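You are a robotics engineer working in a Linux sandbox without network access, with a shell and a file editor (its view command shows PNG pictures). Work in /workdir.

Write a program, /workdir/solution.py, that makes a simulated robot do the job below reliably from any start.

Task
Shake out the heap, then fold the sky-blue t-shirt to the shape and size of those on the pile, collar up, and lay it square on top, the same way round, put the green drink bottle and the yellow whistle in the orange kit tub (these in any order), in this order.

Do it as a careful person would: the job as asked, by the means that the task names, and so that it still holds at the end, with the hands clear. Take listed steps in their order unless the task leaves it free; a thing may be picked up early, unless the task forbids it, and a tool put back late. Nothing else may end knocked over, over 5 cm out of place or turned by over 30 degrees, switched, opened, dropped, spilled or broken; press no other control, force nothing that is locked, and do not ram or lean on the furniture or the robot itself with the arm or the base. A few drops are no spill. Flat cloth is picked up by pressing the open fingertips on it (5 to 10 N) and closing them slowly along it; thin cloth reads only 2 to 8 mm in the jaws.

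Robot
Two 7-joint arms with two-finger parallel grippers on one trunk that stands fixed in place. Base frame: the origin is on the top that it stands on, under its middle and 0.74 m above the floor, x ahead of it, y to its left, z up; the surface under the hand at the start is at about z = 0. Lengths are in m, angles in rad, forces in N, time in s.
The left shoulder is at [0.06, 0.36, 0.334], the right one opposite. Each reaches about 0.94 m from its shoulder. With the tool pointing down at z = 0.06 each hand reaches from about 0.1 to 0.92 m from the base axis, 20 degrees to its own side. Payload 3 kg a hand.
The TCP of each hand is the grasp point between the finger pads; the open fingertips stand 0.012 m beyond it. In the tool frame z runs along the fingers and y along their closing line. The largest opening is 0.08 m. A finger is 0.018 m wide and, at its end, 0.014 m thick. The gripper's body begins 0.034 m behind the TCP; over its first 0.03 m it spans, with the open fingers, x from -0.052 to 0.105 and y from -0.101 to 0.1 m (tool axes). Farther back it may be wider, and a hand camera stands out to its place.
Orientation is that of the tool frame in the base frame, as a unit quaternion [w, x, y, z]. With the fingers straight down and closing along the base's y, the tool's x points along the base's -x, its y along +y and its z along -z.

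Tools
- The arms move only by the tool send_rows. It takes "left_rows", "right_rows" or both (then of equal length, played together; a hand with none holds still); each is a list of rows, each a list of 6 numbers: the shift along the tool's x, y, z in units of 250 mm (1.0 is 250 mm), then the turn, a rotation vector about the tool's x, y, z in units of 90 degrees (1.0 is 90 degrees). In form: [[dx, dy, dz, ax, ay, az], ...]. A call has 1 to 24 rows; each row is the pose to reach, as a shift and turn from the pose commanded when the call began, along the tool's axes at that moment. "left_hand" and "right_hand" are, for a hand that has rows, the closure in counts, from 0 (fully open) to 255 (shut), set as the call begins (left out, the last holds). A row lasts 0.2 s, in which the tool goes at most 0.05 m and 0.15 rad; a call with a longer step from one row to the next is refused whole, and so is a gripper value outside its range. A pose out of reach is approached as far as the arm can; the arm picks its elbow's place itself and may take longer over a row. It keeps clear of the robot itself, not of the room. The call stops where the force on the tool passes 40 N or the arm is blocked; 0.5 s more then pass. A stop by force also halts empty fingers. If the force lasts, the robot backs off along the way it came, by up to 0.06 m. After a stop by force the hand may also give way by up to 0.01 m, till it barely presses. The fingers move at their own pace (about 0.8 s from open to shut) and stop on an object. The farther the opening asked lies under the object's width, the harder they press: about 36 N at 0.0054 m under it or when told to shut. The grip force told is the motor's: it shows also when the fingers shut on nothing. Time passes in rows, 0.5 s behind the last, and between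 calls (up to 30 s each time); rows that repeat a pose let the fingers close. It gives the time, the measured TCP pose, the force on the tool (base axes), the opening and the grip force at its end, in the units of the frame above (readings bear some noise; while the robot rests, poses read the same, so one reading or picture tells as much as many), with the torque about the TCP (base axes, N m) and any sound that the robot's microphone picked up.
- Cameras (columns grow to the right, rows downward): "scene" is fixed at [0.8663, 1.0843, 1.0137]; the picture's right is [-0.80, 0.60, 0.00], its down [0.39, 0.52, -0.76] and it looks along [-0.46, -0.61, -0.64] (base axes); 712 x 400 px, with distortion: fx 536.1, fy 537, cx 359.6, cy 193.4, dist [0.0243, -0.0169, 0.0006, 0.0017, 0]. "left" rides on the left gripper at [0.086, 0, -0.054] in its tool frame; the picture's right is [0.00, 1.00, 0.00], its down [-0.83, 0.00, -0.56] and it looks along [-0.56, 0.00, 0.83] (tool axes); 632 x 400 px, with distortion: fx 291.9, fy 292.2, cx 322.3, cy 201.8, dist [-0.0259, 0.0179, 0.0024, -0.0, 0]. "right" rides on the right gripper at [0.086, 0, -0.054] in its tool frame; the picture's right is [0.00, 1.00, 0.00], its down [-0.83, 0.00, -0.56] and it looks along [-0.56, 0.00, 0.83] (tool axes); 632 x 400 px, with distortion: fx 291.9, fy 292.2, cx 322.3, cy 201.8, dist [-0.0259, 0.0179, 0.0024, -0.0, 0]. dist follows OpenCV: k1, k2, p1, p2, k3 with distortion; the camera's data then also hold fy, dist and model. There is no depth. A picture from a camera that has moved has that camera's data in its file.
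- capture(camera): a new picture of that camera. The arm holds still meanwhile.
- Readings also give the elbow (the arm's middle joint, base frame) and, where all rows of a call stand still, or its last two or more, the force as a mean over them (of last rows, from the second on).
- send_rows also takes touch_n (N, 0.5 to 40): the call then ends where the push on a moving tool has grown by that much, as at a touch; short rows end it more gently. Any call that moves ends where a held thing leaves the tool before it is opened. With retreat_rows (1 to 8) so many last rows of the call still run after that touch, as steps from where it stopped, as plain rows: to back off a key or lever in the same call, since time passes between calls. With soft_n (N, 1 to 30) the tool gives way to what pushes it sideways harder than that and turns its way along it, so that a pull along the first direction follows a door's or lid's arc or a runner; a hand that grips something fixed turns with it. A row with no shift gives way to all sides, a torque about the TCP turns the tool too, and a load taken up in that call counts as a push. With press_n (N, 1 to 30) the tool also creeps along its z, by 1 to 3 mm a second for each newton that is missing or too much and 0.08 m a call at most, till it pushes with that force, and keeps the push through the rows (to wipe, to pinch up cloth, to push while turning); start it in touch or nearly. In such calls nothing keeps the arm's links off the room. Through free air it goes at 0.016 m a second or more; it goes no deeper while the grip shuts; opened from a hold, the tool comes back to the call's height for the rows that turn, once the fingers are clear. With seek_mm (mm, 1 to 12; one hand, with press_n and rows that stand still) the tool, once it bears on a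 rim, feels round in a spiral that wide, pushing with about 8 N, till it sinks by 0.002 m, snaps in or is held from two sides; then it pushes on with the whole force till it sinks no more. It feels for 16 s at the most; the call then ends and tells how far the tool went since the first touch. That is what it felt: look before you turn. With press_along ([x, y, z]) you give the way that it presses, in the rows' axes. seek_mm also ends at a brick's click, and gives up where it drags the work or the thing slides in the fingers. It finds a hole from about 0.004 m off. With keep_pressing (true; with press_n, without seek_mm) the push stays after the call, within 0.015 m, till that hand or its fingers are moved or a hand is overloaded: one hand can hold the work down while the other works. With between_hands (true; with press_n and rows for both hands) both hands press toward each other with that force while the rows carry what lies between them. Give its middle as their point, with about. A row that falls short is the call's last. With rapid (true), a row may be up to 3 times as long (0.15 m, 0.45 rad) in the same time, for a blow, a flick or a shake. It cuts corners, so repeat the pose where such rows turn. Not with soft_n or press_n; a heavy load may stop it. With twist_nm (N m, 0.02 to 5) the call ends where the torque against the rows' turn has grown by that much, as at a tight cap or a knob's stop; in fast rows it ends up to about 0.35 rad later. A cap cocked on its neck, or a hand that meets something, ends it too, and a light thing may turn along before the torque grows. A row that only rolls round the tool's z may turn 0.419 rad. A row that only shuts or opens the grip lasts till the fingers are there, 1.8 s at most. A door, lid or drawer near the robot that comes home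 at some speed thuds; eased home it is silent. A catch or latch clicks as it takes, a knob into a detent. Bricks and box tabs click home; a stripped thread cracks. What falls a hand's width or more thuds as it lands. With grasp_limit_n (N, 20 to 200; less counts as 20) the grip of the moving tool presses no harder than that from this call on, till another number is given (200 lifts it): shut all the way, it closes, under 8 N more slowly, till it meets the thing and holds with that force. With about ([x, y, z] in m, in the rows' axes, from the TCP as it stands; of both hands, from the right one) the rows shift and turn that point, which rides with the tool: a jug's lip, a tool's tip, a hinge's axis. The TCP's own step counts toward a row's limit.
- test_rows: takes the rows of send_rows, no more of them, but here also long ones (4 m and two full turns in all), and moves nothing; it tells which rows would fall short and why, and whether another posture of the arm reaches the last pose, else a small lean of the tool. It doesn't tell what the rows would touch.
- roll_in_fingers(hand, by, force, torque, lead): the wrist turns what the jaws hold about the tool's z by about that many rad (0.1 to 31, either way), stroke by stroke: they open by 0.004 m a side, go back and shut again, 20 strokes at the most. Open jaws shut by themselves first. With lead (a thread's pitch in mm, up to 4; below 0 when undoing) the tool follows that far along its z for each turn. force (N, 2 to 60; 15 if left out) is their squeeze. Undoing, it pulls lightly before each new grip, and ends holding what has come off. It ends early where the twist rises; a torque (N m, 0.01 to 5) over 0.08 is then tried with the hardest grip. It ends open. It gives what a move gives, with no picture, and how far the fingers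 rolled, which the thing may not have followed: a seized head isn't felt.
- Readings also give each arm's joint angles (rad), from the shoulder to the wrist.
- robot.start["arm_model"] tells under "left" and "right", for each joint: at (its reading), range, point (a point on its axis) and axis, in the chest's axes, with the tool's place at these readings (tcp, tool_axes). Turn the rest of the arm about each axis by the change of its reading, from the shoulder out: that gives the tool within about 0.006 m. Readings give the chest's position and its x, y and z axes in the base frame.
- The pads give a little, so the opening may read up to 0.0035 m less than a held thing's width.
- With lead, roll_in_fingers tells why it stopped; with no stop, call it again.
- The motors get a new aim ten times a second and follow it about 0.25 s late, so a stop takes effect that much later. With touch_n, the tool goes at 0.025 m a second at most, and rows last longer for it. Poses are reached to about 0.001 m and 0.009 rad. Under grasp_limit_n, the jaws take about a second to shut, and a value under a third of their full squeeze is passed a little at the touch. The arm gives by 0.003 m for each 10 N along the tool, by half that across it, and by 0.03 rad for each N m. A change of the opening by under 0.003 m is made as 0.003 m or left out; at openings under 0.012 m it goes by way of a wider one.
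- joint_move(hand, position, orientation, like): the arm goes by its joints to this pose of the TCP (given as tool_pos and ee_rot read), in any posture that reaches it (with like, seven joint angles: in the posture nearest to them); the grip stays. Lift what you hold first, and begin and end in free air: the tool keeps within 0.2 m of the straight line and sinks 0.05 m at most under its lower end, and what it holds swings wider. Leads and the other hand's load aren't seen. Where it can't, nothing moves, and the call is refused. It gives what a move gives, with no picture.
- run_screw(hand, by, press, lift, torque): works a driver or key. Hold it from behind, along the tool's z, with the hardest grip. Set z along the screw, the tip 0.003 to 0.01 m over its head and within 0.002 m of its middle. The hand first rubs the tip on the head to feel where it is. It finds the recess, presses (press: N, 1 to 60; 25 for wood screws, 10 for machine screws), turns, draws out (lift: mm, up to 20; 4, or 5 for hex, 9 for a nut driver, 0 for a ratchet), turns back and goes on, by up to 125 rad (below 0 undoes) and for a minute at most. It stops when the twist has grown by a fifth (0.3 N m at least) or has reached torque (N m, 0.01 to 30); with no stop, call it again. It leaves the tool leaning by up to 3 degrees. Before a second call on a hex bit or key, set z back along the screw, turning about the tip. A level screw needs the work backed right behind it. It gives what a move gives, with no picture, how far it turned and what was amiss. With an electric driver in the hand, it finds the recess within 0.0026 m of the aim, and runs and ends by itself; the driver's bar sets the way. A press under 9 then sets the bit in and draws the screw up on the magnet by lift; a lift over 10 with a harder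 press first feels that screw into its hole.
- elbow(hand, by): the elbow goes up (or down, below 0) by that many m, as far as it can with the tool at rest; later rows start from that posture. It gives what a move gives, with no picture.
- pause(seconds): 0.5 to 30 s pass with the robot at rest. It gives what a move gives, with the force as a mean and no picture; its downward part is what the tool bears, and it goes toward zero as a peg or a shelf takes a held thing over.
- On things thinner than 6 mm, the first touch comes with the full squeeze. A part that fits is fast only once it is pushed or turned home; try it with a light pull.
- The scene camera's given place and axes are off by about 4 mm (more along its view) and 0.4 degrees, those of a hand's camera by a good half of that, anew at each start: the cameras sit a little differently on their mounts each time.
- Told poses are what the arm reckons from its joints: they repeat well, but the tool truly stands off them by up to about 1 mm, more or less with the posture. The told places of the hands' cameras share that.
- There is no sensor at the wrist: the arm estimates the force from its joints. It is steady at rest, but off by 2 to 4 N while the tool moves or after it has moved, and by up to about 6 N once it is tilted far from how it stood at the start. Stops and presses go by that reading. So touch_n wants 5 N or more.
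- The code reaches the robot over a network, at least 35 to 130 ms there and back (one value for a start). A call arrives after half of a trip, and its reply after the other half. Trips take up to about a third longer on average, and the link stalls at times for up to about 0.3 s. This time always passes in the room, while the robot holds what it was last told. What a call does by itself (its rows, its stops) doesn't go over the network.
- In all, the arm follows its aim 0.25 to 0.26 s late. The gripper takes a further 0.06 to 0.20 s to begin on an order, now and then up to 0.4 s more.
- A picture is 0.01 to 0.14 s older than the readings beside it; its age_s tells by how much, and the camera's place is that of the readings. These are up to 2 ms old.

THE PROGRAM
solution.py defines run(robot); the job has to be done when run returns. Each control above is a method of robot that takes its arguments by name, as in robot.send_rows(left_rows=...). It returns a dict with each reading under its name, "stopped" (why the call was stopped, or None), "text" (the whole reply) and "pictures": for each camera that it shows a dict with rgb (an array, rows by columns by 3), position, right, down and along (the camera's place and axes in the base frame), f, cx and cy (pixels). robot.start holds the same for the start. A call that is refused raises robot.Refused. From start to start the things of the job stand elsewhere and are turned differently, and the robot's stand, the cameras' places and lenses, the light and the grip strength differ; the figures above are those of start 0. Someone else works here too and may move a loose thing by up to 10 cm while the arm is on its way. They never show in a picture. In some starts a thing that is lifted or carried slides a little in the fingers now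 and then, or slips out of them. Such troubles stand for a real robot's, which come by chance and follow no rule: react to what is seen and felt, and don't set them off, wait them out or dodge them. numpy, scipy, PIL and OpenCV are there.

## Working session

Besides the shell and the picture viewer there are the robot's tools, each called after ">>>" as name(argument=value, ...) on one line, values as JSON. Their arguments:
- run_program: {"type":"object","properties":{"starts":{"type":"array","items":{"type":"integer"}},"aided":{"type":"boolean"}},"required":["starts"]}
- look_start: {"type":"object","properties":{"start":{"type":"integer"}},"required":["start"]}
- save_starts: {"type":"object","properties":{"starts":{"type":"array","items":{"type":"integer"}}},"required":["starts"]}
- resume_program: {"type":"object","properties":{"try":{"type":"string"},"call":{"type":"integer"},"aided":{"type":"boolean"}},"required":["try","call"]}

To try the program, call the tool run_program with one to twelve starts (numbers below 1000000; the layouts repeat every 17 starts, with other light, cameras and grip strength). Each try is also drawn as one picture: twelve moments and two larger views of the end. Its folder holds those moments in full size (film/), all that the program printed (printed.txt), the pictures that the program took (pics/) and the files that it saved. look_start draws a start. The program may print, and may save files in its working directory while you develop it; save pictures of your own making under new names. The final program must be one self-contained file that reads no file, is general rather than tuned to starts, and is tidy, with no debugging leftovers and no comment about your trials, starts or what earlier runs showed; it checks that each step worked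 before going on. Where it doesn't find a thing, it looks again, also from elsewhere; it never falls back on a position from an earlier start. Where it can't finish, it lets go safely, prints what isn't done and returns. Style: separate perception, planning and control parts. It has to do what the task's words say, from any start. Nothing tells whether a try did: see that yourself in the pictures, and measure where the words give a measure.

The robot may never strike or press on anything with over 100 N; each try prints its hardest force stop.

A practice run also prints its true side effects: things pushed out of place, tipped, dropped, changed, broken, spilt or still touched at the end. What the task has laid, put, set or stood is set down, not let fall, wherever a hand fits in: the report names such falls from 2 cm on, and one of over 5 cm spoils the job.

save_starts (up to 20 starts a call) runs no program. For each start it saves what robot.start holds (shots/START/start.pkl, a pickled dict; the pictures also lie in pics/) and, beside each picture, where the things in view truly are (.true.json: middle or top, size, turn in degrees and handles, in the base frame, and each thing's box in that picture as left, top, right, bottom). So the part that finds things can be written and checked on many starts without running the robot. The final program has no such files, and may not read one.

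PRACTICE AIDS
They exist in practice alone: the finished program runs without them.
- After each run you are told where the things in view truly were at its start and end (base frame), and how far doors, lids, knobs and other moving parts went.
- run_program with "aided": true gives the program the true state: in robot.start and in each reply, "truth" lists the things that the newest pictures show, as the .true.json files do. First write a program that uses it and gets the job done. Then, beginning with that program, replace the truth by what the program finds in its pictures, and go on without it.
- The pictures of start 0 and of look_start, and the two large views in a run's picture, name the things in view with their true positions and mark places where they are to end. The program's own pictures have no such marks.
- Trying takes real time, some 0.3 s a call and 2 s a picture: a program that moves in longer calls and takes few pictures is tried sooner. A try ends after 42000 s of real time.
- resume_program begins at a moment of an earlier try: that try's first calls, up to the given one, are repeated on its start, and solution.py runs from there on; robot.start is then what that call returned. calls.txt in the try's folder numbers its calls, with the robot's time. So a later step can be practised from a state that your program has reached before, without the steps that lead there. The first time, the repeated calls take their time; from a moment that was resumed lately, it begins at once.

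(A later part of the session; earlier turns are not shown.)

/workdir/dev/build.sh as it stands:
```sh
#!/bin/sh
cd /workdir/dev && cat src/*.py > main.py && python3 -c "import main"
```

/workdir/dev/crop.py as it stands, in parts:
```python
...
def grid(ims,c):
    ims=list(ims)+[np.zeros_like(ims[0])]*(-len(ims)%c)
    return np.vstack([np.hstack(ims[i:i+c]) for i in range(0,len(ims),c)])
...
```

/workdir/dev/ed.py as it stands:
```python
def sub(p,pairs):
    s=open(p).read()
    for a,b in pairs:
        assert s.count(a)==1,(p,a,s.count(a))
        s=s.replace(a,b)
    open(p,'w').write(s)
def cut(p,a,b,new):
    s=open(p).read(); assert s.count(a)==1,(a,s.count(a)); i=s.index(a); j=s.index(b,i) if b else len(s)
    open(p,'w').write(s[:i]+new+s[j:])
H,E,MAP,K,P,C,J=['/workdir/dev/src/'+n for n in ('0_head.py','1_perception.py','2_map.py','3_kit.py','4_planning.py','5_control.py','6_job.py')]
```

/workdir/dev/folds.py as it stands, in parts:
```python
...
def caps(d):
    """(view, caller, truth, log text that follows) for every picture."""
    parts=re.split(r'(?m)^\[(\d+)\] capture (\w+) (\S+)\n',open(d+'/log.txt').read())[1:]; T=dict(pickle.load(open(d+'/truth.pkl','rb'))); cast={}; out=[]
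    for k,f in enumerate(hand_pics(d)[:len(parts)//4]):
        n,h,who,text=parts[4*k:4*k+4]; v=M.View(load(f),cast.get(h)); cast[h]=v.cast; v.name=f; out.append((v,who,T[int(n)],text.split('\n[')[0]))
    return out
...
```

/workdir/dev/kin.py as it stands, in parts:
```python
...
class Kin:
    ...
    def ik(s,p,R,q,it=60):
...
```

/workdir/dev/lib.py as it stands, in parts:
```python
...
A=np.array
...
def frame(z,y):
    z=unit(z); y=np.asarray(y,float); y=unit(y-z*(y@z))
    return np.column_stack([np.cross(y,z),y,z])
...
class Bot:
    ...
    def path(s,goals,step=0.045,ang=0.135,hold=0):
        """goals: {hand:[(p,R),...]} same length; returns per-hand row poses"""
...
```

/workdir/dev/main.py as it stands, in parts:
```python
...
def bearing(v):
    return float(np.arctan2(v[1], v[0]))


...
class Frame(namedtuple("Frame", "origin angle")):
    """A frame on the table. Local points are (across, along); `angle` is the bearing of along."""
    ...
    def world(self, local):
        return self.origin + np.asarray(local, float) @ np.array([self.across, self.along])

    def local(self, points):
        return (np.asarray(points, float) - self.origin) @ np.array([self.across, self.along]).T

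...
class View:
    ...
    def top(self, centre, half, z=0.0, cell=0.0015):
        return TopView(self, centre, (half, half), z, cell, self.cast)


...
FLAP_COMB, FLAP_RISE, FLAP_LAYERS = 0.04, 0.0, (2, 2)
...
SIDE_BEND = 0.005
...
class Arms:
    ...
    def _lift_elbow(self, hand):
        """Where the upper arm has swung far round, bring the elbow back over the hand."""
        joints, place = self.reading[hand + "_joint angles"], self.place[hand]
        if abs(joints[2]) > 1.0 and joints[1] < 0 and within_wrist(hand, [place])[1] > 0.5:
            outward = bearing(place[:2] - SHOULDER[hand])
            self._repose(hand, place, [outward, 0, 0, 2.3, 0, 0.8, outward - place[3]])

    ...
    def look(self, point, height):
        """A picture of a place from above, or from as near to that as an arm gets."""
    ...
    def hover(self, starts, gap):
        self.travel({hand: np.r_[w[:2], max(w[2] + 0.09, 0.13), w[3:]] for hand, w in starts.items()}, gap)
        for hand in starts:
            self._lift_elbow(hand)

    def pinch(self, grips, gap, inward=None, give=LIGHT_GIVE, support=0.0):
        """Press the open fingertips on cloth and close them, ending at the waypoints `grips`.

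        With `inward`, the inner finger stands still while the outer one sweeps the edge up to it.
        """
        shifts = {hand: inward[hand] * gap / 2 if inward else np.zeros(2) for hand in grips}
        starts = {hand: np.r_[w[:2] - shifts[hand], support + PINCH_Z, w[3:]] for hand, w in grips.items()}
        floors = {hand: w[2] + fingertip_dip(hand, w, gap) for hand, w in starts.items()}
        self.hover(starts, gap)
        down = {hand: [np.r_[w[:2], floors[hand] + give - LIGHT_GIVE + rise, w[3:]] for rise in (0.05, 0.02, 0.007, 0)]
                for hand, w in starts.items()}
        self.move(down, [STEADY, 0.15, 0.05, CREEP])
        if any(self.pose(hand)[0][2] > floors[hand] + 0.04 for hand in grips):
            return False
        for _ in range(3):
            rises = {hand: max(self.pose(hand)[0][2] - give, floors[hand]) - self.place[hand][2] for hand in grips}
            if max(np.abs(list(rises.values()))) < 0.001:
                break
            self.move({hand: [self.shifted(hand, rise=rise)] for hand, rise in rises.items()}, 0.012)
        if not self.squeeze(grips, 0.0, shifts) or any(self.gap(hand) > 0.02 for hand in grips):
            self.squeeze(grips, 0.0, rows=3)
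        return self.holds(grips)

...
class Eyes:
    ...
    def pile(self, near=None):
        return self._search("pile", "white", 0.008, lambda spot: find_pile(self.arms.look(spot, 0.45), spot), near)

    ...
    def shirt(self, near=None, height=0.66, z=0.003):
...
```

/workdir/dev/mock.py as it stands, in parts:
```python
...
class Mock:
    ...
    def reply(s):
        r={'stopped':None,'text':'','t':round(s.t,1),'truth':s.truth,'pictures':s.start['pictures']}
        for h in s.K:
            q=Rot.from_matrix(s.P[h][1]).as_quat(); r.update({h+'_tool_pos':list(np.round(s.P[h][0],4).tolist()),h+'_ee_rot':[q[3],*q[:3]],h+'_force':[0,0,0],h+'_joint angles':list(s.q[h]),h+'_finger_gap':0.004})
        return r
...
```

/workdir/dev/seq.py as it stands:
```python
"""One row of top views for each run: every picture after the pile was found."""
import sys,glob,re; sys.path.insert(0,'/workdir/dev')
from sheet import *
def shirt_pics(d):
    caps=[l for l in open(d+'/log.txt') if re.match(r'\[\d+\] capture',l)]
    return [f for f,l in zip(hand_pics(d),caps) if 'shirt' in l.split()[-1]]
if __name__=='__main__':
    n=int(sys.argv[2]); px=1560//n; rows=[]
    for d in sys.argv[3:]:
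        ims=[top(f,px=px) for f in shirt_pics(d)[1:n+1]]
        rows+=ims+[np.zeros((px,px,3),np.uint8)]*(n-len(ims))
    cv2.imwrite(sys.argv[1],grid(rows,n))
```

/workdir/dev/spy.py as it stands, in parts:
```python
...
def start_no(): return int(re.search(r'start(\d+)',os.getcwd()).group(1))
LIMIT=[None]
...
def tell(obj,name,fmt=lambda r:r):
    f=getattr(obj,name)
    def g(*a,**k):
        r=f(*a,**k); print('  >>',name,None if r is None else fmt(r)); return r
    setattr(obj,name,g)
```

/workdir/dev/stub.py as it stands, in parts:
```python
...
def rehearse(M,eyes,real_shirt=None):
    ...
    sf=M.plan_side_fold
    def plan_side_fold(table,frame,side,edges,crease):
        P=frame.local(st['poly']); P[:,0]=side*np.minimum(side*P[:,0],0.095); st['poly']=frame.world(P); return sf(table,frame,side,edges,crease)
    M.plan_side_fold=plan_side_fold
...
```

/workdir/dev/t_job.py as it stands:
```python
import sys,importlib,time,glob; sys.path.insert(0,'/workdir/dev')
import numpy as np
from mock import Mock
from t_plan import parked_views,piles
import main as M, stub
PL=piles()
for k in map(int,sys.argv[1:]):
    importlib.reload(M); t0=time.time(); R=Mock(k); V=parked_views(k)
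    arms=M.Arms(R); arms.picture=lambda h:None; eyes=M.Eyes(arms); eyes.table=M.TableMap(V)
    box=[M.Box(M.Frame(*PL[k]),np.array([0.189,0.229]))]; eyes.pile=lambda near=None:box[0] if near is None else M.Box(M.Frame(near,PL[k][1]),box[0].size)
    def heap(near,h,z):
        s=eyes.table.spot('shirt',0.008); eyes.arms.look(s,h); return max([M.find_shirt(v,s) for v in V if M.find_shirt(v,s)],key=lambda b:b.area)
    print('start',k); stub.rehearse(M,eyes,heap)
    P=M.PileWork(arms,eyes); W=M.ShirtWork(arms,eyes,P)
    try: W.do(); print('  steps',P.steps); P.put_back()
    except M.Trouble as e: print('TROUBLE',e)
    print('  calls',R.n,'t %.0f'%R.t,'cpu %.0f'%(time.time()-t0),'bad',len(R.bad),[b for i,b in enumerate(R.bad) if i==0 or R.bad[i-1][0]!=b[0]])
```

```bash
cd /workdir/dev; sed -i 's/def plan_side_fold(table,frame,side,edges,crease):/def plan_side_fold(table,frame,side,edges,crease,*a):/; s/return sf(table,frame,side,edges,crease)/return sf(table,frame,side,edges,crease,*a)/' stub.py
cat >> stub.py <<'EOF'
    un=M.plan_unfolding
    def plan_unfolding(table,collar):
        hand,way=un(table,collar); print('  unfold',hand,way.round(2).tolist(),flush=True)
        F=M.Frame(way[-1,:2],M.bearing(way[-2,:2]-way[-1,:2])); st['poly']=F.world([[0,-0.03],[.1,.1],[.1,.2],[0,.32],[-.1,.2],[-.1,.1]])
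        return hand,way
    M.plan_unfolding=plan_unfolding
    faults=['test']
    M.stack_fault=lambda s,p:faults.pop() if faults else None
    eyes.pile_middle=lambda near:(eyes.arms.look(near,0.45),near)[1]
    eyes.survey=lambda *a:None
EOF
sed -i "s/print('  steps',P.steps); //" t_job.py; timeout 550 python3 t_job.py 0 4 1 2>&1 | cut -c1-260
```

```text
start 0
  drag left [ 0.29  0.6   0.01 -2.34  0.  ] [ 0.47 -0.2   0.03 -2.34  0.  ]
  lay [0 1] at [ 0.61 -0.01] -172
  lay [1 0] at [0.52 0.25] -128
  lay [ 0 -1] at [0.68 0.1 ] -150
Traceback (most recent call last):
  File "/workdir/dev/t_job.py", line 15, in <module>
    try: W.do(); P.put_back()
         ~~~~^^
  File "/workdir/dev/main.py", line 1544, in do
    self.stack()
    ~~~~~~~~~~^^
  File "/workdir/dev/main.py", line 1688, in stack
    pile = self.pile.bring()
  File "/workdir/dev/main.py", line 1502, in bring
    self._push(shift * ([0, 1] if shift[1] else [1, 0]))
    ~~~~~~~~~~^^^^^^^^^^^^^^^^^^^^^^^^^^^^^^^^^^^^^^^^^^
  File "/workdir/dev/main.py", line 1526, in _push
    if self.arms.push(*plan_push(self._board(), step)):
       ~~~~~~~~~~~~~~^^^^^^^^^^^^^^^^^^^^^^^^^^^^^^^^^
  File "/workdir/dev/main.py", line 1419, in push
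    self.hover({hand: start}, FULL_GAP)
    ~~~~~~~~~~^^^^^^^^^^^^^^^^^^^^^^^^^
  File "/workdir/dev/main.py", line 1363, in hover
    self._lift_elbow(hand)
    ~~~~~~~~~~~~~~~~^^^^^^
  File "/workdir/dev/main.py", line 1315, in _lift_elbow
    self._repose(hand, place, [outward, 0, 0, 2.3, 0, 0.8, outward - place[3]])
    ~~~~~~~~~~~~^^^^^^^^^^^^^^^^^^^^^^^^^^^^^^^^^^^^^^^^^^^^^^^^^^^^^^^^^^^^^^^
  File "/workdir/dev/main.py", line 1322, in _repose
    self.reading = self.robot.joint_move(hand=hand, position=[float(v) for v in goal[:3]], like=[float(v) for v in posture],
                   ^^^^^^^^^^^^^^^^^^^^^
AttributeError: 'Mock' object has no attribute 'joint_move'
```

```bash
cd /workdir/dev; python3 - <<'EOF'
from ed import *
sub(C,[('''for hand, w in starts.items()}, gap)
        for hand in starts:
            self._lift_elbow(hand)
''','''for hand, w in starts.items()}, gap)
'''),("""        self.hover(starts, gap)
        down =""","""        self.hover(starts, gap)
        for hand in grips:
            self._lift_elbow(hand)
        down =""")])
EOF
sh build.sh; cat mock.py
```

```text
"""Kinematic stand-in for the robot: checks step sizes and reach only."""
import sys,os,pickle,json; sys.path.insert(0,'/workdir/dev')
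from lib import *
from kin import Kin
class Refused(Exception): pass
class Mock:
    Refused=Refused
    def __init__(s,k):
        s.start=pickle.load(open(f'/workdir/shots/{k}/start.pkl','rb')); s.truth=json.load(open(f'/workdir/shots/{k}/pics/000_scene.true.json'))['things']
        s.start['truth']=s.truth; s.t=0; s.K={h:Kin(s.start['arm_model'][h]) for h in ('left','right')}; s.q={h:s.K[h].at.copy() for h in s.K}
        s.P={h:s.K[h].fk(s.q[h])[:2] for h in s.K}; s.bad=[]; s.n=0
    def reply(s):
        r={'stopped':None,'text':'','t':round(s.t,1),'truth':s.truth,'pictures':s.start['pictures']}
        for h in s.K:
            q=Rot.from_matrix(s.P[h][1]).as_quat(); r.update({h+'_tool_pos':list(np.round(s.P[h][0],4).tolist()),h+'_ee_rot':[q[3],*q[:3]],h+'_force':[0,0,0],h+'_joint angles':list(s.q[h]),h+'_finger_gap':0.004})
        return r
    def send_rows(s,rapid=False,**kw):
        s.n+=1
        for h in s.K:
            rows=kw.get(h+'_rows')
            if rows is None: continue
            assert 1<=len(rows)<=24
            p0,R0=s.P[h]; n=len(rows)
            for i,r in enumerate(rows):
                p=p0+R0@A(r[:3])*0.25; R=R0@Rot.from_rotvec(A(r[3:])*np.pi/2).as_matrix(); f=3 if rapid else 1
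                assert np.linalg.norm(p-s.P[h][0])<=0.05*f and Rot.from_matrix(R.T@s.P[h][1]).magnitude()<=0.15*f,(s.n,h,i)
                s.q[h],e,a=s.K[h].ik(p,R,s.q[h]); s.P[h]=(p,R)
                rad=np.linalg.norm((p-SH[h])[:2])
                if e>0.002 or a>0.02: s.bad.append((s.n,h,i,np.round(p,2).tolist(),round(e,3),round(a,2),round(rad,2)))
        s.t+=0.2*n+0.6
        return s.reply()
    def capture(s,camera): return s.reply()
    def pause(s,seconds): s.t+=seconds; return s.reply()
```

```bash
cd /workdir/dev; cat >> mock.py <<'EOF'
    def joint_move(s,hand,position,orientation,like):
        R=Rot.from_quat([*orientation[1:],orientation[0]]).as_matrix(); s.q[hand],e,a=s.K[hand].ik(A(position),R,A(like)); s.P[hand]=(A(position),R); return s.reply()
EOF
timeout 550 python3 t_job.py 0 4 1 2>&1 | cut -c1-260
```

```text
start 0
  drag left [ 0.29  0.6   0.01 -2.34  0.  ] [ 0.47 -0.2   0.03 -2.34  0.  ]
  lay [0 1] at [ 0.61 -0.01] -172
  lay [1 0] at [0.52 0.25] -128
  lay [ 0 -1] at [0.68 0.1 ] -150
  carry {'left': ([0.51, 0.09, 0.01, -1.05, 0.1], [0.34, 0.49, 0.08, -1.56, 0.3]), 'right': ([0.59, -0.04, 0.01, 2.09, 0.1], [0.35, 0.33, 0.08, 1.58, 0.3])}
Starting on the shirt again, as test
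  unfold left [[0.53, 0.41, 0.01, -3.14, 0.0], [0.53, 0.41, 0.48, -3.14, 0.0], [0.51, -0.05, 0.48, -3.14, 0.0], [0.51, -0.05, 0.4, -3.14, 0.0], [0.51, 0.19, 0.05, -3.14, 0.0]]
Traceback (most recent call last):
  File "/workdir/dev/t_job.py", line 15, in <module>
    try: W.do(); P.put_back()
         ~~~~^^
  File "/workdir/dev/main.py", line 1543, in do
    self.fold(*self.spread())
               ~~~~~~~~~~~^^
  File "/workdir/dev/main.py", line 1561, in spread
    shirt = self.eyes.shirt(near, 0.66 if self.shakes else 0.45)
  File "/workdir/dev/stub.py", line 14, in shirt
    eyes.arms.look(near,height); return poly_blob(M,st['poly'])
    ~~~~~~~~~~~~~~^^^^^^^^^^^^^
  File "/workdir/dev/main.py", line 1342, in look
    hand = "left" if point[1] > 0 else "right"
                     ~~~~~^^^
TypeError: 'NoneType' object is not subscriptable
```

```bash
cd /workdir/dev; sed -i "s/eyes.arms.look(near,height); return poly_blob/eyes.arms.look(st['poly'].mean(0) if near is None else near,height); return poly_blob/" stub.py; timeout 550 python3 t_job.py 0 4 1 2>&1 | cut -c1-260
```

```text
start 0
  drag left [ 0.29  0.6   0.01 -2.34  0.  ] [ 0.47 -0.2   0.03 -2.34  0.  ]
  lay [0 1] at [ 0.61 -0.01] -172
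  lay [1 0] at [0.52 0.25] -128
  lay [ 0 -1] at [0.68 0.1 ] -150
  carry {'left': ([0.51, 0.09, 0.01, -1.05, 0.1], [0.34, 0.49, 0.08, -1.56, 0.3]), 'right': ([0.59, -0.04, 0.01, 2.09, 0.1], [0.35, 0.33, 0.08, 1.58, 0.3])}
Starting on the shirt again, as test
  unfold left [[0.53, 0.41, 0.01, -3.14, 0.0], [0.53, 0.41, 0.48, -3.14, 0.0], [0.51, -0.05, 0.48, -3.14, 0.0], [0.51, -0.05, 0.4, -3.14, 0.0], [0.51, 0.19, 0.05, -3.14, 0.0]]
  lay [0 1] at [ 0.61 -0.01] -172
  lay [1 0] at [0.52 0.25] -128
  lay [ 0 -1] at [0.68 0.1 ] -150
  carry {'left': ([0.51, 0.09, 0.01, -1.05, 0.1], [0.35, 0.49, 0.08, -1.56, 0.3]), 'right': ([0.59, -0.04, 0.01, 2.09, 0.1], [0.35, 0.33, 0.08, 1.58, 0.3])}
  calls 163 t 413 cpu 9 bad 0 []
start 4
  drag right [ 0.39 -0.45  0.01  0.34  0.  ] [0.52 0.08 0.03 0.34 0.  ]
  drag left [ 0.52  0.08  0.01 -2.38  0.  ] [ 0.47 -0.04  0.03 -2.38  0.  ]
  drag right [ 0.47 -0.04  0.01  2.41  0.  ] [ 0.32 -0.2   0.03  2.41  0.  ]
  drag right [0.22 0.17 0.01 1.8  0.  ] [ 0.52 -0.16  0.03  1.8   0.  ]
  lay [0 1] at [0.35 0.02] -15
  lay [1 0] at [0.25 0.1 ] -38
  lay [ 0 -1] at [0.24 0.03] -30
  carry {'left': ([0.4, 0.02, 0.01, -2.09, 0.1], [0.66, -0.2, 0.08, -1.46, 0.3]), 'right': ([0.32, -0.12, 0.01, 1.05, 0.1], [0.67, -0.36, 0.08, 1.68, 0.3])}
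Starting on the shirt again, as test
  unfold right [[0.48, -0.3, 0.01, 0.0, 0.0], [0.48, -0.3, 0.48, 0.0, 0.0], [0.31, 0.12, 0.48, 0.0, 0.0], [0.31, 0.12, 0.4, 0.0, 0.0], [0.31, -0.12, 0.05, 0.0, 0.0]]
  lay [0 1] at [0.35 0.02] -15
  lay [1 0] at [0.25 0.1 ] -38
  lay [ 0 -1] at [0.24 0.03] -30
  carry {'left': ([0.4, 0.02, 0.01, -2.09, 0.1], [0.66, -0.2, 0.08, -1.46, 0.3]), 'right': ([0.32, -0.12, 0.01, 1.05, 0.1], [0.67, -0.36, 0.08, 1.68, 0.3])}
  calls 161 t 373 cpu 9 bad 0 []
start 1
  lay [0 1] at [ 0.3  -0.05] 30
  lay [-1  0] at [ 0.34 -0.06] 52
  lay [ 0 -1] at [ 0.22 -0.06] 30
  carry {'left': ([0.31, 0.08, 0.01, -1.05, 0.1], [0.64, -0.21, 0.08, -1.37, 0.3]), 'right': ([0.38, -0.06, 0.01, 2.09, 0.1], [0.68, -0.37, 0.08, 1.78, 0.3])}
Starting on the shirt again, as test
  unfold right [[0.48, -0.33, 0.01, 0.0, 0.0], [0.48, -0.33, 0.48, 0.0, 0.0], [0.43, 0.18, 0.48, 0.0, 0.0], [0.43, 0.18, 0.4, 0.0, 0.0], [0.43, -0.06, 0.05, 0.0, 0.0]]
  lay [0 1] at [ 0.3  -0.05] 30
  lay [-1  0] at [ 0.34 -0.06] 52
  lay [ 0 -1] at [ 0.22 -0.06] 30
  carry {'left': ([0.31, 0.08, 0.01, -1.05, 0.1], [0.64, -0.21, 0.08, -1.37, 0.3]), 'right': ([0.38, -0.06, 0.01, 2.09, 0.1], [0.68, -0.37, 0.08, 1.78, 0.3])}
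  calls 116 t 270 cpu 9 bad 0 []
```

```bash
cd /workdir; cat > dev/batch.py <<'EOF'
import sys; sys.path.insert(0,'/workdir/dev')
from spy import *
import main as M
def batch(robot,variant,limit,redo=False):
    LIMIT[0]=limit
    for k,v in variant.items(): setattr(M,k,v)
    for n in ('item','pile','pile_middle'): tell(M.Eyes,n)
    for n in ('plan_folding_site','plan_first_site','plan_pile_shift','find_hem','fit_flat_shirt','fit_folded_side','shows_print','side_points','bounding_box','end_points'): tell(M,n)
    tell(M,'plan_side_lay',lambda r:(r[0],r[1],r[3])); tell(M.Arms,'pinch'); tell(M.Arms,'push')
    fault=M.stack_fault; forced=['forced']*redo
    def stack_fault(shirt,pile):
        e=np.percentile(pile.frame.local(shirt.outline),[1.5,98.5],axis=0); r=fault(shirt,pile)
        print('STACKED',np.round(1000*(e-[-pile.size/2,pile.size/2])).ravel(),r); return r or (forced.pop() if forced else None)
    M.stack_fault=stack_fault
    M.run(robot)
EOF
cat > solution.py <<'EOF'
import sys; sys.path.insert(0,'/workdir/dev')
from batch import *
a=dict(FLAP_LAYERS=(2,4)); b=dict(FLAP_COMB=.028,FLAP_LAYERS=(2,3)); c=dict(FLAP_COMB=.035,FLAP_RISE=.008,FLAP_LAYERS=(2,3)); d=dict(c,SIDE_BEND=.008)
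V={340:a,355:b,344:c,349:d,351:a,345:b,348:c,353:d,354:a,356:b,343:c,346:d}
@logged
def run(robot): batch(robot,V[start_no()],7500,start_no() in (343,346))
EOF
```

```text
(no output)
```

>>> run_program(starts=[340,355,344,349,351,345,348,353,354,356,343,346], aided=true)

```text
start 340: the program ran to its end; ended at 457 s after 229 calls; force stops 0; side effects: none; picture: runs/019_start340/film.png
truly, at the start (base frame, m): sky-blue t-shirt middle [0.371, 0.65, 0.032], its own corners (two of the hem, then the upper outer ends) [[0.368, 0.57, 0.001], [0.367, 0.643, 0.001], [0.474, 0.69, 0.001], [0.29, 0.602, 0.001]], the middle of its top edge [0.402, 0.731, 0.005], 21% lying open; green drink bottle middle [0.243, 0.091, 0.07], turned 150.0 degrees; tub top [0.137, -0.11, 0.012], turned -90.0 degrees; yellow whistle middle [0.251, -0.194, 0.018], turned -34.0 degrees
truly, at the end (base frame, m): sky-blue t-shirt middle [0.096, 0.572, 0.066], its own corners (two of the hem, then the upper outer ends) [[0.156, 0.58, 0.074], [0.139, 0.573, 0.063], [0.152, 0.534, 0.058], [0.124, 0.621, 0.087]], the middle of its top edge [0.209, 0.578, 0.051], 27% lying open; green drink bottle middle [0.152, -0.058, 0.082], turned 122.0 degrees; tub top [0.163, -0.086, 0.012], turned -89.0 degrees; yellow whistle middle [0.176, -0.131, 0.022], turned -15.0 degrees
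ok

start 355: the program ran to its end; ended at 469 s after 202 calls; force stops 2, the hardest at 48 N; side effects: kt tee is still touched; picture: runs/019_start355/film.png
truly, at the start (base frame, m): sky-blue t-shirt middle [0.308, 0.635, 0.032], its own corners (two of the hem, then the upper outer ends) [[0.312, 0.556, 0.001], [0.304, 0.628, 0.001], [0.407, 0.684, 0.001], [0.231, 0.58, 0.001]], the middle of its top edge [0.331, 0.719, 0.005], 21% lying open; green drink bottle middle [0.205, -0.109, 0.078], turned -85.0 degrees; yellow whistle middle [0.217, -0.243, 0.018], turned -50.0 degrees
truly, at the end (base frame, m): sky-blue t-shirt middle [0.262, 0.106, 0.271], its own corners (two of the hem, then the upper outer ends) [[0.372, -0.062, 0.425], [0.39, -0.081, 0.141], [0.194, 0.16, 0.044], [0.237, 0.2, 0.369]], the middle of its top edge [0.215, 0.258, 0.237], 17% lying open; green drink bottle middle [0.352, -0.513, 0.07], turned -176.0 degrees; tub top [0.108, -0.178, 0.012], turned -87.0 degrees; yellow whistle middle [0.24, -0.273, 0.01], turned -102.0 degrees
[0] and time.time()-s.t0>LIMIT[0]: raise TimeoutError('practice time limit')
                                               ^^^^^^^^^^^^^^^^^^^^^^^^^^^^^^^^^^^^^^^^^
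TimeoutError: practice time limit

start 344: the program ran to its end; ended at 294 s after 155 calls; force stops 0; side effects: none; picture: runs/019_start344/film.png
truly, at the start (base frame, m): sky-blue t-shirt middle [0.317, -0.488, 0.032], its own corners (two of the hem, then the upper outer ends) [[0.327, -0.409, 0.001], [0.321, -0.482, 0.001], [0.21, -0.517, 0.001], [0.403, -0.449, 0.001]], the middle of its top edge [0.278, -0.566, 0.005], 21% lying open; green drink bottle middle [0.478, 0.095, 0.027], turned -174.0 degrees; tub top [0.562, 0.299, 0.012], turned 93.0 degrees; yellow whistle middle [0.417, 0.376, 0.018], turned 144.0 degrees; folded white t-shirt middle [0.588, -0.439, 0.039], turned 96.0 degrees; orange kit tub middle [0.562, 0.299, 0.033], turned 93.0 degrees; football kit board middle [0.519, 0.297, 0.004], turned 93.0 degrees; folded blue t-shirt middle [0.588, -0.446, 0.018], turned 93.0 degrees; shirt board middle [0.591, -0.442, 0.004], turned 95.0 degrees
truly, at the end (base frame, m): sky-blue t-shirt middle [0.602, -0.439, 0.064], its own corners (two of the hem, then the upper outer ends) [[0.523, -0.467, 0.066], [0.502, -0.392, 0.058], [0.589, -0.41, 0.055], [0.592, -0.481, 0.066]], the middle of its top edge [0.487, -0.444, 0.051], 28% lying open; green drink bottle middle [0.564, 0.287, 0.039], turned -156.0 degrees; yellow whistle middle [0.536, 0.253, 0.024], turned -105.0 degrees
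ok

start 349: the program ran to its end; ended at 292 s after 154 calls; force stops 1, the hardest at 40 N; side effects: none; picture: runs/019_start349/film.png
truly, at the start (base frame, m): sky-blue t-shirt middle [0.317, -0.449, 0.032], its own corners (two of the hem, then the upper outer ends) [[0.299, -0.372, 0.001], [0.319, -0.442, 0.001], [0.228, -0.514, 0.001], [0.383, -0.383, 0.001]], the middle of its top edge [0.308, -0.536, 0.005], 20% lying open; green drink bottle middle [0.52, 0.175, 0.027], turned 4.0 degrees; tub top [0.563, 0.36, 0.012], turned 90.0 degrees; yellow whistle middle [0.416, 0.462, 0.01], turned -99.0 degrees; folded white t-shirt middle [0.593, -0.33, 0.039], turned 94.0 degrees; orange kit tub middle [0.563, 0.36, 0.033], turned 90.0 degrees; folded blue t-shirt middle [0.592, -0.335, 0.018], turned 92.0 degrees; shirt board middle [0.596, -0.333, 0.004], turned 93.0 degrees; football kit board middle [0.52, 0.36, 0.004], turned 90.0 degrees
truly, at the end (base frame, m): sky-blue t-shirt middle [0.597, -0.323, 0.063], its own corners (two of the hem, then the upper outer ends) [[0.518, -0.343, 0.06], [0.52, -0.322, 0.063], [0.535, -0.281, 0.061], [0.588, -0.392, 0.067]], the middle of its top edge [0.489, -0.339, 0.051], 27% lying open; green drink bottle middle [0.55, 0.368, 0.039], turned -158.0 degrees; yellow whistle middle [0.584, 0.401, 0.021], turned 166.0 degrees
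ok

start 351: the program ran to its end; ended at 316 s after 160 calls; force stops 0; side effects: none; picture: runs/019_start351/film.png
truly, at the start (base frame, m): sky-blue t-shirt middle [0.274, -0.459, 0.032], its own corners (two of the hem, then the upper outer ends) [[0.27, -0.38, 0.001], [0.278, -0.452, 0.001], [0.176, -0.509, 0.001], [0.351, -0.404, 0.001]], the middle of its top edge [0.252, -0.543, 0.005], 20% lying open; green drink bottle middle [0.442, 0.204, 0.07], turned 81.0 degrees; tub top [0.517, 0.366, 0.012], turned 89.0 degrees; yellow whistle middle [0.406, 0.439, 0.018], turned 15.0 degrees; orange kit tub middle [0.517, 0.366, 0.033], turned 89.0 degrees; football kit board middle [0.474, 0.367, 0.004], turned 89.0 degrees; folded white t-shirt middle [0.55, -0.374, 0.039], turned 94.0 degrees; folded blue t-shirt middle [0.549, -0.38, 0.018], turned 92.0 degrees; shirt board middle [0.553, -0.377, 0.004], turned 93.0 degrees
truly, at the end (base frame, m): sky-blue t-shirt middle [0.562, -0.368, 0.064], its own corners (two of the hem, then the upper outer ends) [[0.464, -0.401, 0.057], [0.486, -0.354, 0.059], [0.513, -0.341, 0.058], [0.596, -0.422, 0.067]], the middle of its top edge [0.45, -0.39, 0.051], 26% lying open; green drink bottle middle [0.518, 0.337, 0.082], turned 111.0 degrees; tub top [0.515, 0.367, 0.012], turned 89.0 degrees; yellow whistle middle [0.501, 0.408, 0.022], turned 162.0 degrees
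ok

start 345: the program ran to its end; ended at 236 s after 138 calls; force stops 0; side effects: none; picture: runs/019_start345/film.png
truly, at the start (base frame, m): sky-blue t-shirt middle [0.507, -0.004, 0.032], its own corners (two of the hem, then the upper outer ends) [[0.586, 0.0, 0.001], [0.514, -0.009, 0.001], [0.458, 0.094, 0.001], [0.562, -0.081, 0.001]], the middle of its top edge [0.423, 0.018, 0.005], 21% lying open; green drink bottle middle [0.451, 0.321, 0.078], turned 89.0 degrees; tub top [0.57, 0.369, 0.012], turned 89.0 degrees; yellow whistle middle [0.457, 0.42, 0.018], turned 70.0 degrees; orange kit tub middle [0.57, 0.369, 0.033], turned 89.0 degrees; football kit board middle [0.527, 0.37, 0.004], turned 89.0 degrees
truly, at the end (base frame, m): sky-blue t-shirt middle [0.558, -0.361, 0.062], its own corners (two of the hem, then the upper outer ends) [[0.486, -0.39, 0.061], [0.474, -0.287, 0.058], [0.533, -0.293, 0.064], [0.52, -0.422, 0.061]], the middle of its top edge [0.441, -0.371, 0.051], 30% lying open; green drink bottle middle [0.568, 0.341, 0.082], turned 75.0 degrees; tub top [0.567, 0.37, 0.012], turned 90.0 degrees; yellow whistle middle [0.553, 0.416, 0.022], turned 159.0 degrees
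ok

start 348: the program ran to its end; ended at 288 s after 147 calls; force stops 0; side effects: none; picture: runs/019_start348/film.png
truly, at the start (base frame, m): sky-blue t-shirt middle [0.513, -0.036, 0.032], its own corners (two of the hem, then the upper outer ends) [[0.434, -0.04, 0.001], [0.506, -0.031, 0.001], [0.562, -0.134, 0.001], [0.458, 0.041, 0.001]], the middle of its top edge [0.597, -0.058, 0.005], 20% lying open; green drink bottle middle [0.459, 0.25, 0.078], turned 92.0 degrees; tub top [0.576, 0.303, 0.012], turned 92.0 degrees; yellow whistle middle [0.463, 0.358, 0.018], turned -178.0 degrees; orange kit tub middle [0.576, 0.303, 0.033], turned 92.0 degrees; football kit board middle [0.533, 0.302, 0.004], turned 92.0 degrees
truly, at the end (base frame, m): sky-blue t-shirt middle [0.465, -0.418, 0.062], its own corners (two of the hem, then the upper outer ends) [[0.376, -0.432, 0.066], [0.384, -0.373, 0.063], [0.443, -0.335, 0.067], [0.434, -0.421, 0.061]], the middle of its top edge [0.358, -0.422, 0.053], 28% lying open; green drink bottle middle [0.575, 0.274, 0.082], turned 77.0 degrees; tub top [0.571, 0.304, 0.012], turned 93.0 degrees; yellow whistle middle [0.554, 0.348, 0.022], turned 161.0 degrees
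ok

start 353: the program ran to its end; ended at 277 s after 164 calls; force stops 0; side effects: none; picture: runs/019_start353/film.png
truly, at the start (base frame, m): sky-blue t-shirt middle [0.513, -0.036, 0.032], its own corners (two of the hem, then the upper outer ends) [[0.434, -0.04, 0.001], [0.506, -0.031, 0.001], [0.562, -0.134, 0.001], [0.458, 0.041, 0.001]], the middle of its top edge [0.597, -0.058, 0.005], 20% lying open; green drink bottle middle [0.445, 0.26, 0.078], turned 90.0 degrees; tub top [0.563, 0.31, 0.012], turned 90.0 degrees; yellow whistle middle [0.462, 0.336, 0.018], turned -141.0 degrees; orange kit tub middle [0.563, 0.31, 0.033], turned 90.0 degrees; football kit board middle [0.52, 0.31, 0.004], turned 90.0 degrees
truly, at the end (base frame, m): sky-blue t-shirt middle [0.565, -0.366, 0.062], its own corners (two of the hem, then the upper outer ends) [[0.497, -0.409, 0.059], [0.505, -0.361, 0.071], [0.495, -0.303, 0.053], [0.526, -0.377, 0.075]], the middle of its top edge [0.452, -0.396, 0.049], 29% lying open; green drink bottle middle [0.559, 0.283, 0.082], turned 102.0 degrees; tub top [0.558, 0.311, 0.012], turned 91.0 degrees; yellow whistle middle [0.541, 0.354, 0.022], turned 164.0 degrees
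ok

start 354: the program ran to its end; ended at 418 s after 178 calls; force stops 0; side effects: none; picture: runs/019_start354/film.png
truly, at the start (base frame, m): sky-blue t-shirt middle [0.513, 0.064, 0.032], its own corners (two of the hem, then the upper outer ends) [[0.434, 0.06, 0.001], [0.506, 0.069, 0.001], [0.562, -0.034, 0.001], [0.458, 0.141, 0.001]], the middle of its top edge [0.597, 0.042, 0.005], 20% lying open; green drink bottle middle [0.457, 0.246, 0.07], turned -156.0 degrees; tub top [0.572, 0.409, 0.012], turned 93.0 degrees; yellow whistle middle [0.396, 0.474, 0.012], turned 140.0 degrees; football kit board middle [0.529, 0.407, 0.004], turned 93.0 degrees; orange kit tub middle [0.572, 0.409, 0.033], turned 93.0 degrees
truly, at the end (base frame, m): sky-blue t-shirt middle [0.537, 0.04, 0.009], its own corners (two of the hem, then the upper outer ends) [[0.65, 0.239, 0.002], [0.587, 0.107, 0.002], [0.614, -0.169, 0.013], [0.358, 0.162, 0.006]], the middle of its top edge [0.428, -0.084, 0.004], 61% lying open; green drink bottle middle [0.218, 0.755, 0.07], turned -65.0 degrees; tub top [0.572, 0.409, 0.012], turned 93.0 degrees; yellow whistle middle [0.396, 0.474, 0.012], turned 140.0 degrees; folded white t-shirt middle [0.579, -0.347, 0.039], turned 105.0 degrees; folded blue t-shirt middle [0.58, -0.356, 0.018], turned 102.0 degrees; shirt board middle [0.582, -0.349, 0.004], turned 103.0 degrees; orange kit tub middle [0.572, 0.409, 0.033], turned 93.0 degrees; football kit board middle [0.529, 0.407, 0.004], turned 93.0 degrees
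[0] and time.time()-s.t0>LIMIT[0]: raise TimeoutError('practice time limit')
                                               ^^^^^^^^^^^^^^^^^^^^^^^^^^^^^^^^^^^^^^^^^
TimeoutError: practice time limit

start 356: the program ran to its end; ended at 337 s after 176 calls; force stops 0; side effects: none; picture: runs/019_start356/film.png
truly, at the start (base frame, m): sky-blue t-shirt middle [0.507, -0.054, 0.032], its own corners (two of the hem, then the upper outer ends) [[0.586, -0.05, 0.001], [0.514, -0.059, 0.001], [0.458, 0.044, 0.001], [0.562, -0.131, 0.001]], the middle of its top edge [0.423, -0.032, 0.005], 21% lying open; green drink bottle middle [0.461, 0.264, 0.078], turned 90.0 degrees; tub top [0.579, 0.314, 0.012], turned 90.0 degrees; yellow whistle middle [0.481, 0.358, 0.018], turned -77.0 degrees; orange kit tub middle [0.579, 0.314, 0.033], turned 90.0 degrees; football kit board middle [0.536, 0.314, 0.004], turned 90.0 degrees; folded white t-shirt middle [0.504, -0.392, 0.039], turned 78.0 degrees
truly, at the end (base frame, m): sky-blue t-shirt middle [0.508, -0.396, 0.064], its own corners (two of the hem, then the upper outer ends) [[0.434, -0.399, 0.071], [0.443, -0.381, 0.062], [0.463, -0.328, 0.061], [0.493, -0.433, 0.068]], the middle of its top edge [0.394, -0.384, 0.051], 27% lying open; green drink bottle middle [0.565, 0.33, 0.082], turned 75.0 degrees; tub top [0.574, 0.297, 0.012], turned 89.0 degrees; yellow whistle middle [0.582, 0.257, 0.022], turned -38.0 degrees
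ok

start 343: the program ran to its end; ended at 438 s after 206 calls; force stops 1, the hardest at 55 N; side effects: kt tee is still touched; picture: runs/019_start343/film.png
truly, at the start (base frame, m): sky-blue t-shirt middle [0.507, -0.054, 0.032], its own corners (two of the hem, then the upper outer ends) [[0.586, -0.05, 0.001], [0.514, -0.059, 0.001], [0.458, 0.044, 0.001], [0.562, -0.131, 0.001]], the middle of its top edge [0.423, -0.032, 0.005], 21% lying open; green drink bottle middle [0.449, 0.261, 0.078], turned 91.0 degrees; tub top [0.565, 0.314, 0.012], turned 91.0 degrees; yellow whistle middle [0.44, 0.371, 0.018], turned -141.0 degrees; orange kit tub middle [0.565, 0.314, 0.033], turned 91.0 degrees; football kit board middle [0.522, 0.313, 0.004], turned 91.0 degrees; folded white t-shirt middle [0.548, -0.375, 0.039], turned 109.0 degrees
truly, at the end (base frame, m): sky-blue t-shirt middle [0.458, -0.014, 0.019], its own corners (two of the hem, then the upper outer ends) [[0.492, 0.04, 0.008], [0.532, 0.125, 0.002], [0.389, 0.001, 0.017], [0.46, -0.099, 0.001]], the middle of its top edge [0.396, -0.134, 0.009], 25% lying open; green drink bottle middle [0.264, 0.601, 0.07], turned 137.0 degrees; tub top [0.565, 0.314, 0.012], turned 91.0 degrees; yellow whistle middle [0.44, 0.371, 0.018], turned -141.0 degrees; football kit board middle [0.522, 0.313, 0.004], turned 91.0 degrees; orange kit tub middle [0.565, 0.314, 0.033], turned 91.0 degrees; folded white t-shirt middle [0.547, -0.374, 0.039], turned 110.0 degrees; folded blue t-shirt middle [0.549, -0.379, 0.018], turned 107.0 degrees; shirt board middle [0.552, -0.377, 0.004], turned 108.0 degrees
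[0] and time.time()-s.t0>LIMIT[0]: raise TimeoutError('practice time limit')
                                               ^^^^^^^^^^^^^^^^^^^^^^^^^^^^^^^^^^^^^^^^^
TimeoutError: practice time limit

start 346: the program ran to its end; ended at 471 s after 217 calls; force stops 0; side effects: none; picture: runs/019_start346/film.png
truly, at the start (base frame, m): sky-blue t-shirt middle [0.513, -0.036, 0.032], its own corners (two of the hem, then the upper outer ends) [[0.434, -0.04, 0.001], [0.506, -0.031, 0.001], [0.562, -0.134, 0.001], [0.458, 0.041, 0.001]], the middle of its top edge [0.597, -0.058, 0.005], 20% lying open; green drink bottle middle [0.457, 0.23, 0.078], turned 70.0 degrees; tub top [0.577, 0.31, 0.012], turned 90.0 degrees; yellow whistle middle [0.454, 0.343, 0.018], turned -1.0 degrees; orange kit tub middle [0.577, 0.31, 0.033], turned 90.0 degrees; football kit board middle [0.534, 0.31, 0.004], turned 90.0 degrees
truly, at the end (base frame, m): sky-blue t-shirt middle [0.418, -0.073, 0.008], its own corners (two of the hem, then the upper outer ends) [[0.215, 0.021, 0.017], [0.245, 0.088, 0.012], [0.544, -0.087, 0.01], [0.528, -0.135, 0.005]], the middle of its top edge [0.593, -0.166, 0.002], 52% lying open; green drink bottle middle [0.264, 0.606, 0.07], turned 103.0 degrees; tub top [0.577, 0.31, 0.012], turned 90.0 degrees; yellow whistle middle [0.454, 0.343, 0.018], turned -1.0 degrees; folded white t-shirt middle [0.544, -0.452, 0.039], turned 100.0 degrees; folded blue t-shirt middle [0.544, -0.462, 0.018], turned 97.0 degrees; shirt board middle [0.547, -0.455, 0.004], turned 99.0 degrees; football kit board middle [0.534, 0.31, 0.004], turned 90.0 degrees; orange kit tub middle [0.577, 0.31, 0.033], turned 90.0 degrees
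[0] and time.time()-s.t0>LIMIT[0]: raise TimeoutError('practice time limit')
                                               ^^^^^^^^^^^^^^^^^^^^^^^^^^^^^^^^^^^^^^^^^
TimeoutError: practice time limit
```

```bash
cd /workdir; for d in runs/019_start*; do echo "== $d"; grep -E "STACKED|Starting on|Not done" $d/log.txt; done; cd dev; python3 t_final.py 019
```

```text
== runs/019_start340
Starting on the shirt again, as a side is not folded in
STACKED [-0.  3.  6.  0.] None
== runs/019_start343
STACKED [ 4. -6. 19. -2.] a part of it sticks out
Starting on the shirt again, as a part of it sticks out
STACKED [-14.  -1.  -6.  -3.] None
Starting on the shirt again, as forced
== runs/019_start344
STACKED [-6.  9. 11.  5.] None
== runs/019_start345
STACKED [-9. -2. 11. -1.] None
== runs/019_start346
STACKED [ 1. -2.  7. -1.] None
Starting on the shirt again, as forced
== runs/019_start348
STACKED [-13.  17.   2.   8.] None
== runs/019_start349
STACKED [-1. -1. -2. -1.] None
== runs/019_start351
STACKED [ 2.  6. -8.  1.] None
== runs/019_start353
STACKED [-8. -8.  7. -3.] None
== runs/019_start354
STACKED [-7. 11.  4.  5.] its front is not on top
Starting on the shirt again, as its front is not on top
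== runs/019_start355
Starting on the shirt again, as an edge does not come into the fingers
== runs/019_start356
STACKED [ 9. -5.  9. -3.] None
019_start340 edges [5 8 8 1] size [ 3 -7] ang 3 out [ 4 13  8  4] neck 1 white 0.0000 top 0.093 over 0.011 None
019_start343 edges [ 8 -5 21 -3] size [13  2] ang 3 out [19 13  2  1] neck -3 white 0.0016 top 0.088 over 0.017 a part of it sticks out
019_start344 edges [-3 14 12  5] size [14 -9] ang 1 out [4 7 4 1] neck -9 white 0.0000 top 0.091 over 0.009 None
019_start345 edges [-7 -1 10 -3] size [18 -2] ang 3 out [ 2 12  3  1] neck 14 white 0.0000 top 0.086 over 0.012 None
019_start346 edges [-1 -3  5 -3] size [6 0] ang 4 out [ 4 13  3  1] neck 0 white 0.0000 top 0.086 over 0.012 None
019_start348 edges [-13  20   3  10] size [ 15 -11] ang -0 out [ 2 11  3  1] neck -1 white 0.0011 top 0.083 over 0.011 None
019_start349 edges [ 2  5 -4  0] size [-6 -5] ang 1 out [ 4 12  7  2] neck 4 white 0.0000 top 0.085 over 0.011 None
019_start351 edges [ 2  7 -9  0] size [-11  -6] ang 1 out [ 1 13  3  2] neck 12 white 0.0000 top 0.086 over 0.012 None
019_start353 edges [-6 -4  6 -4] size [12  0] ang 3 out [ 3 10 14  2] neck -3 white 0.0000 top 0.085 over 0.010 None
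019_start354 edges [-7 16  1  5] size [  8 -11] ang -1 out [ 3 12  3  4] neck 4 white 0.0018 top 0.090 over 0.011 its front is not on top
019_start356 edges [14 -2 11 -3] size [-3 -1] ang 3 out [ 5 12  1  2] neck 2 white 0.0000 top 0.086 over 0.011 None
```

```bash
cd /workdir/dev; cat > stacked.py <<'EOF'
"""The pictures on which the stack was judged: python3 stacked.py RUN..."""
import sys; sys.path.insert(0,'/workdir/dev')
from folds import *
ims=[]
for d in sorted(sum((glob.glob(f'/workdir/runs/{r}_start*') for r in sys.argv[1:]),[])):
    for c in caps(d):
        if 'STACKED' in c[3]: ims.append(top(c[0].name,0.36,390))
while len(ims)%4: ims.append(ims[0]*0)
cv2.imwrite('/workdir/viz/a.png',grid(ims,4))
EOF
python3 stacked.py 019; for d in ../runs/019_start*; do echo $d $(grep -o 'real=[0-9]*' $d/log.txt | tail -1) $(stat -c %y $d/log.txt | cut -c12-19); done
```

```text
../runs/019_start340 real=6244 05:55:35
../runs/019_start343 real=7544 06:18:08
../runs/019_start344 real=4436 05:25:25
../runs/019_start345 real=3686 05:12:51
../runs/019_start346 real=7527 06:16:55
../runs/019_start348 real=4177 05:22:00
../runs/019_start349 real=4496 05:26:26
../runs/019_start351 real=4718 05:31:01
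../runs/019_start353 real=4124 05:20:12
../runs/019_start354 real=7511 06:17:32
../runs/019_start355 real=7552 06:18:14
../runs/019_start356 real=4934 05:34:28
```

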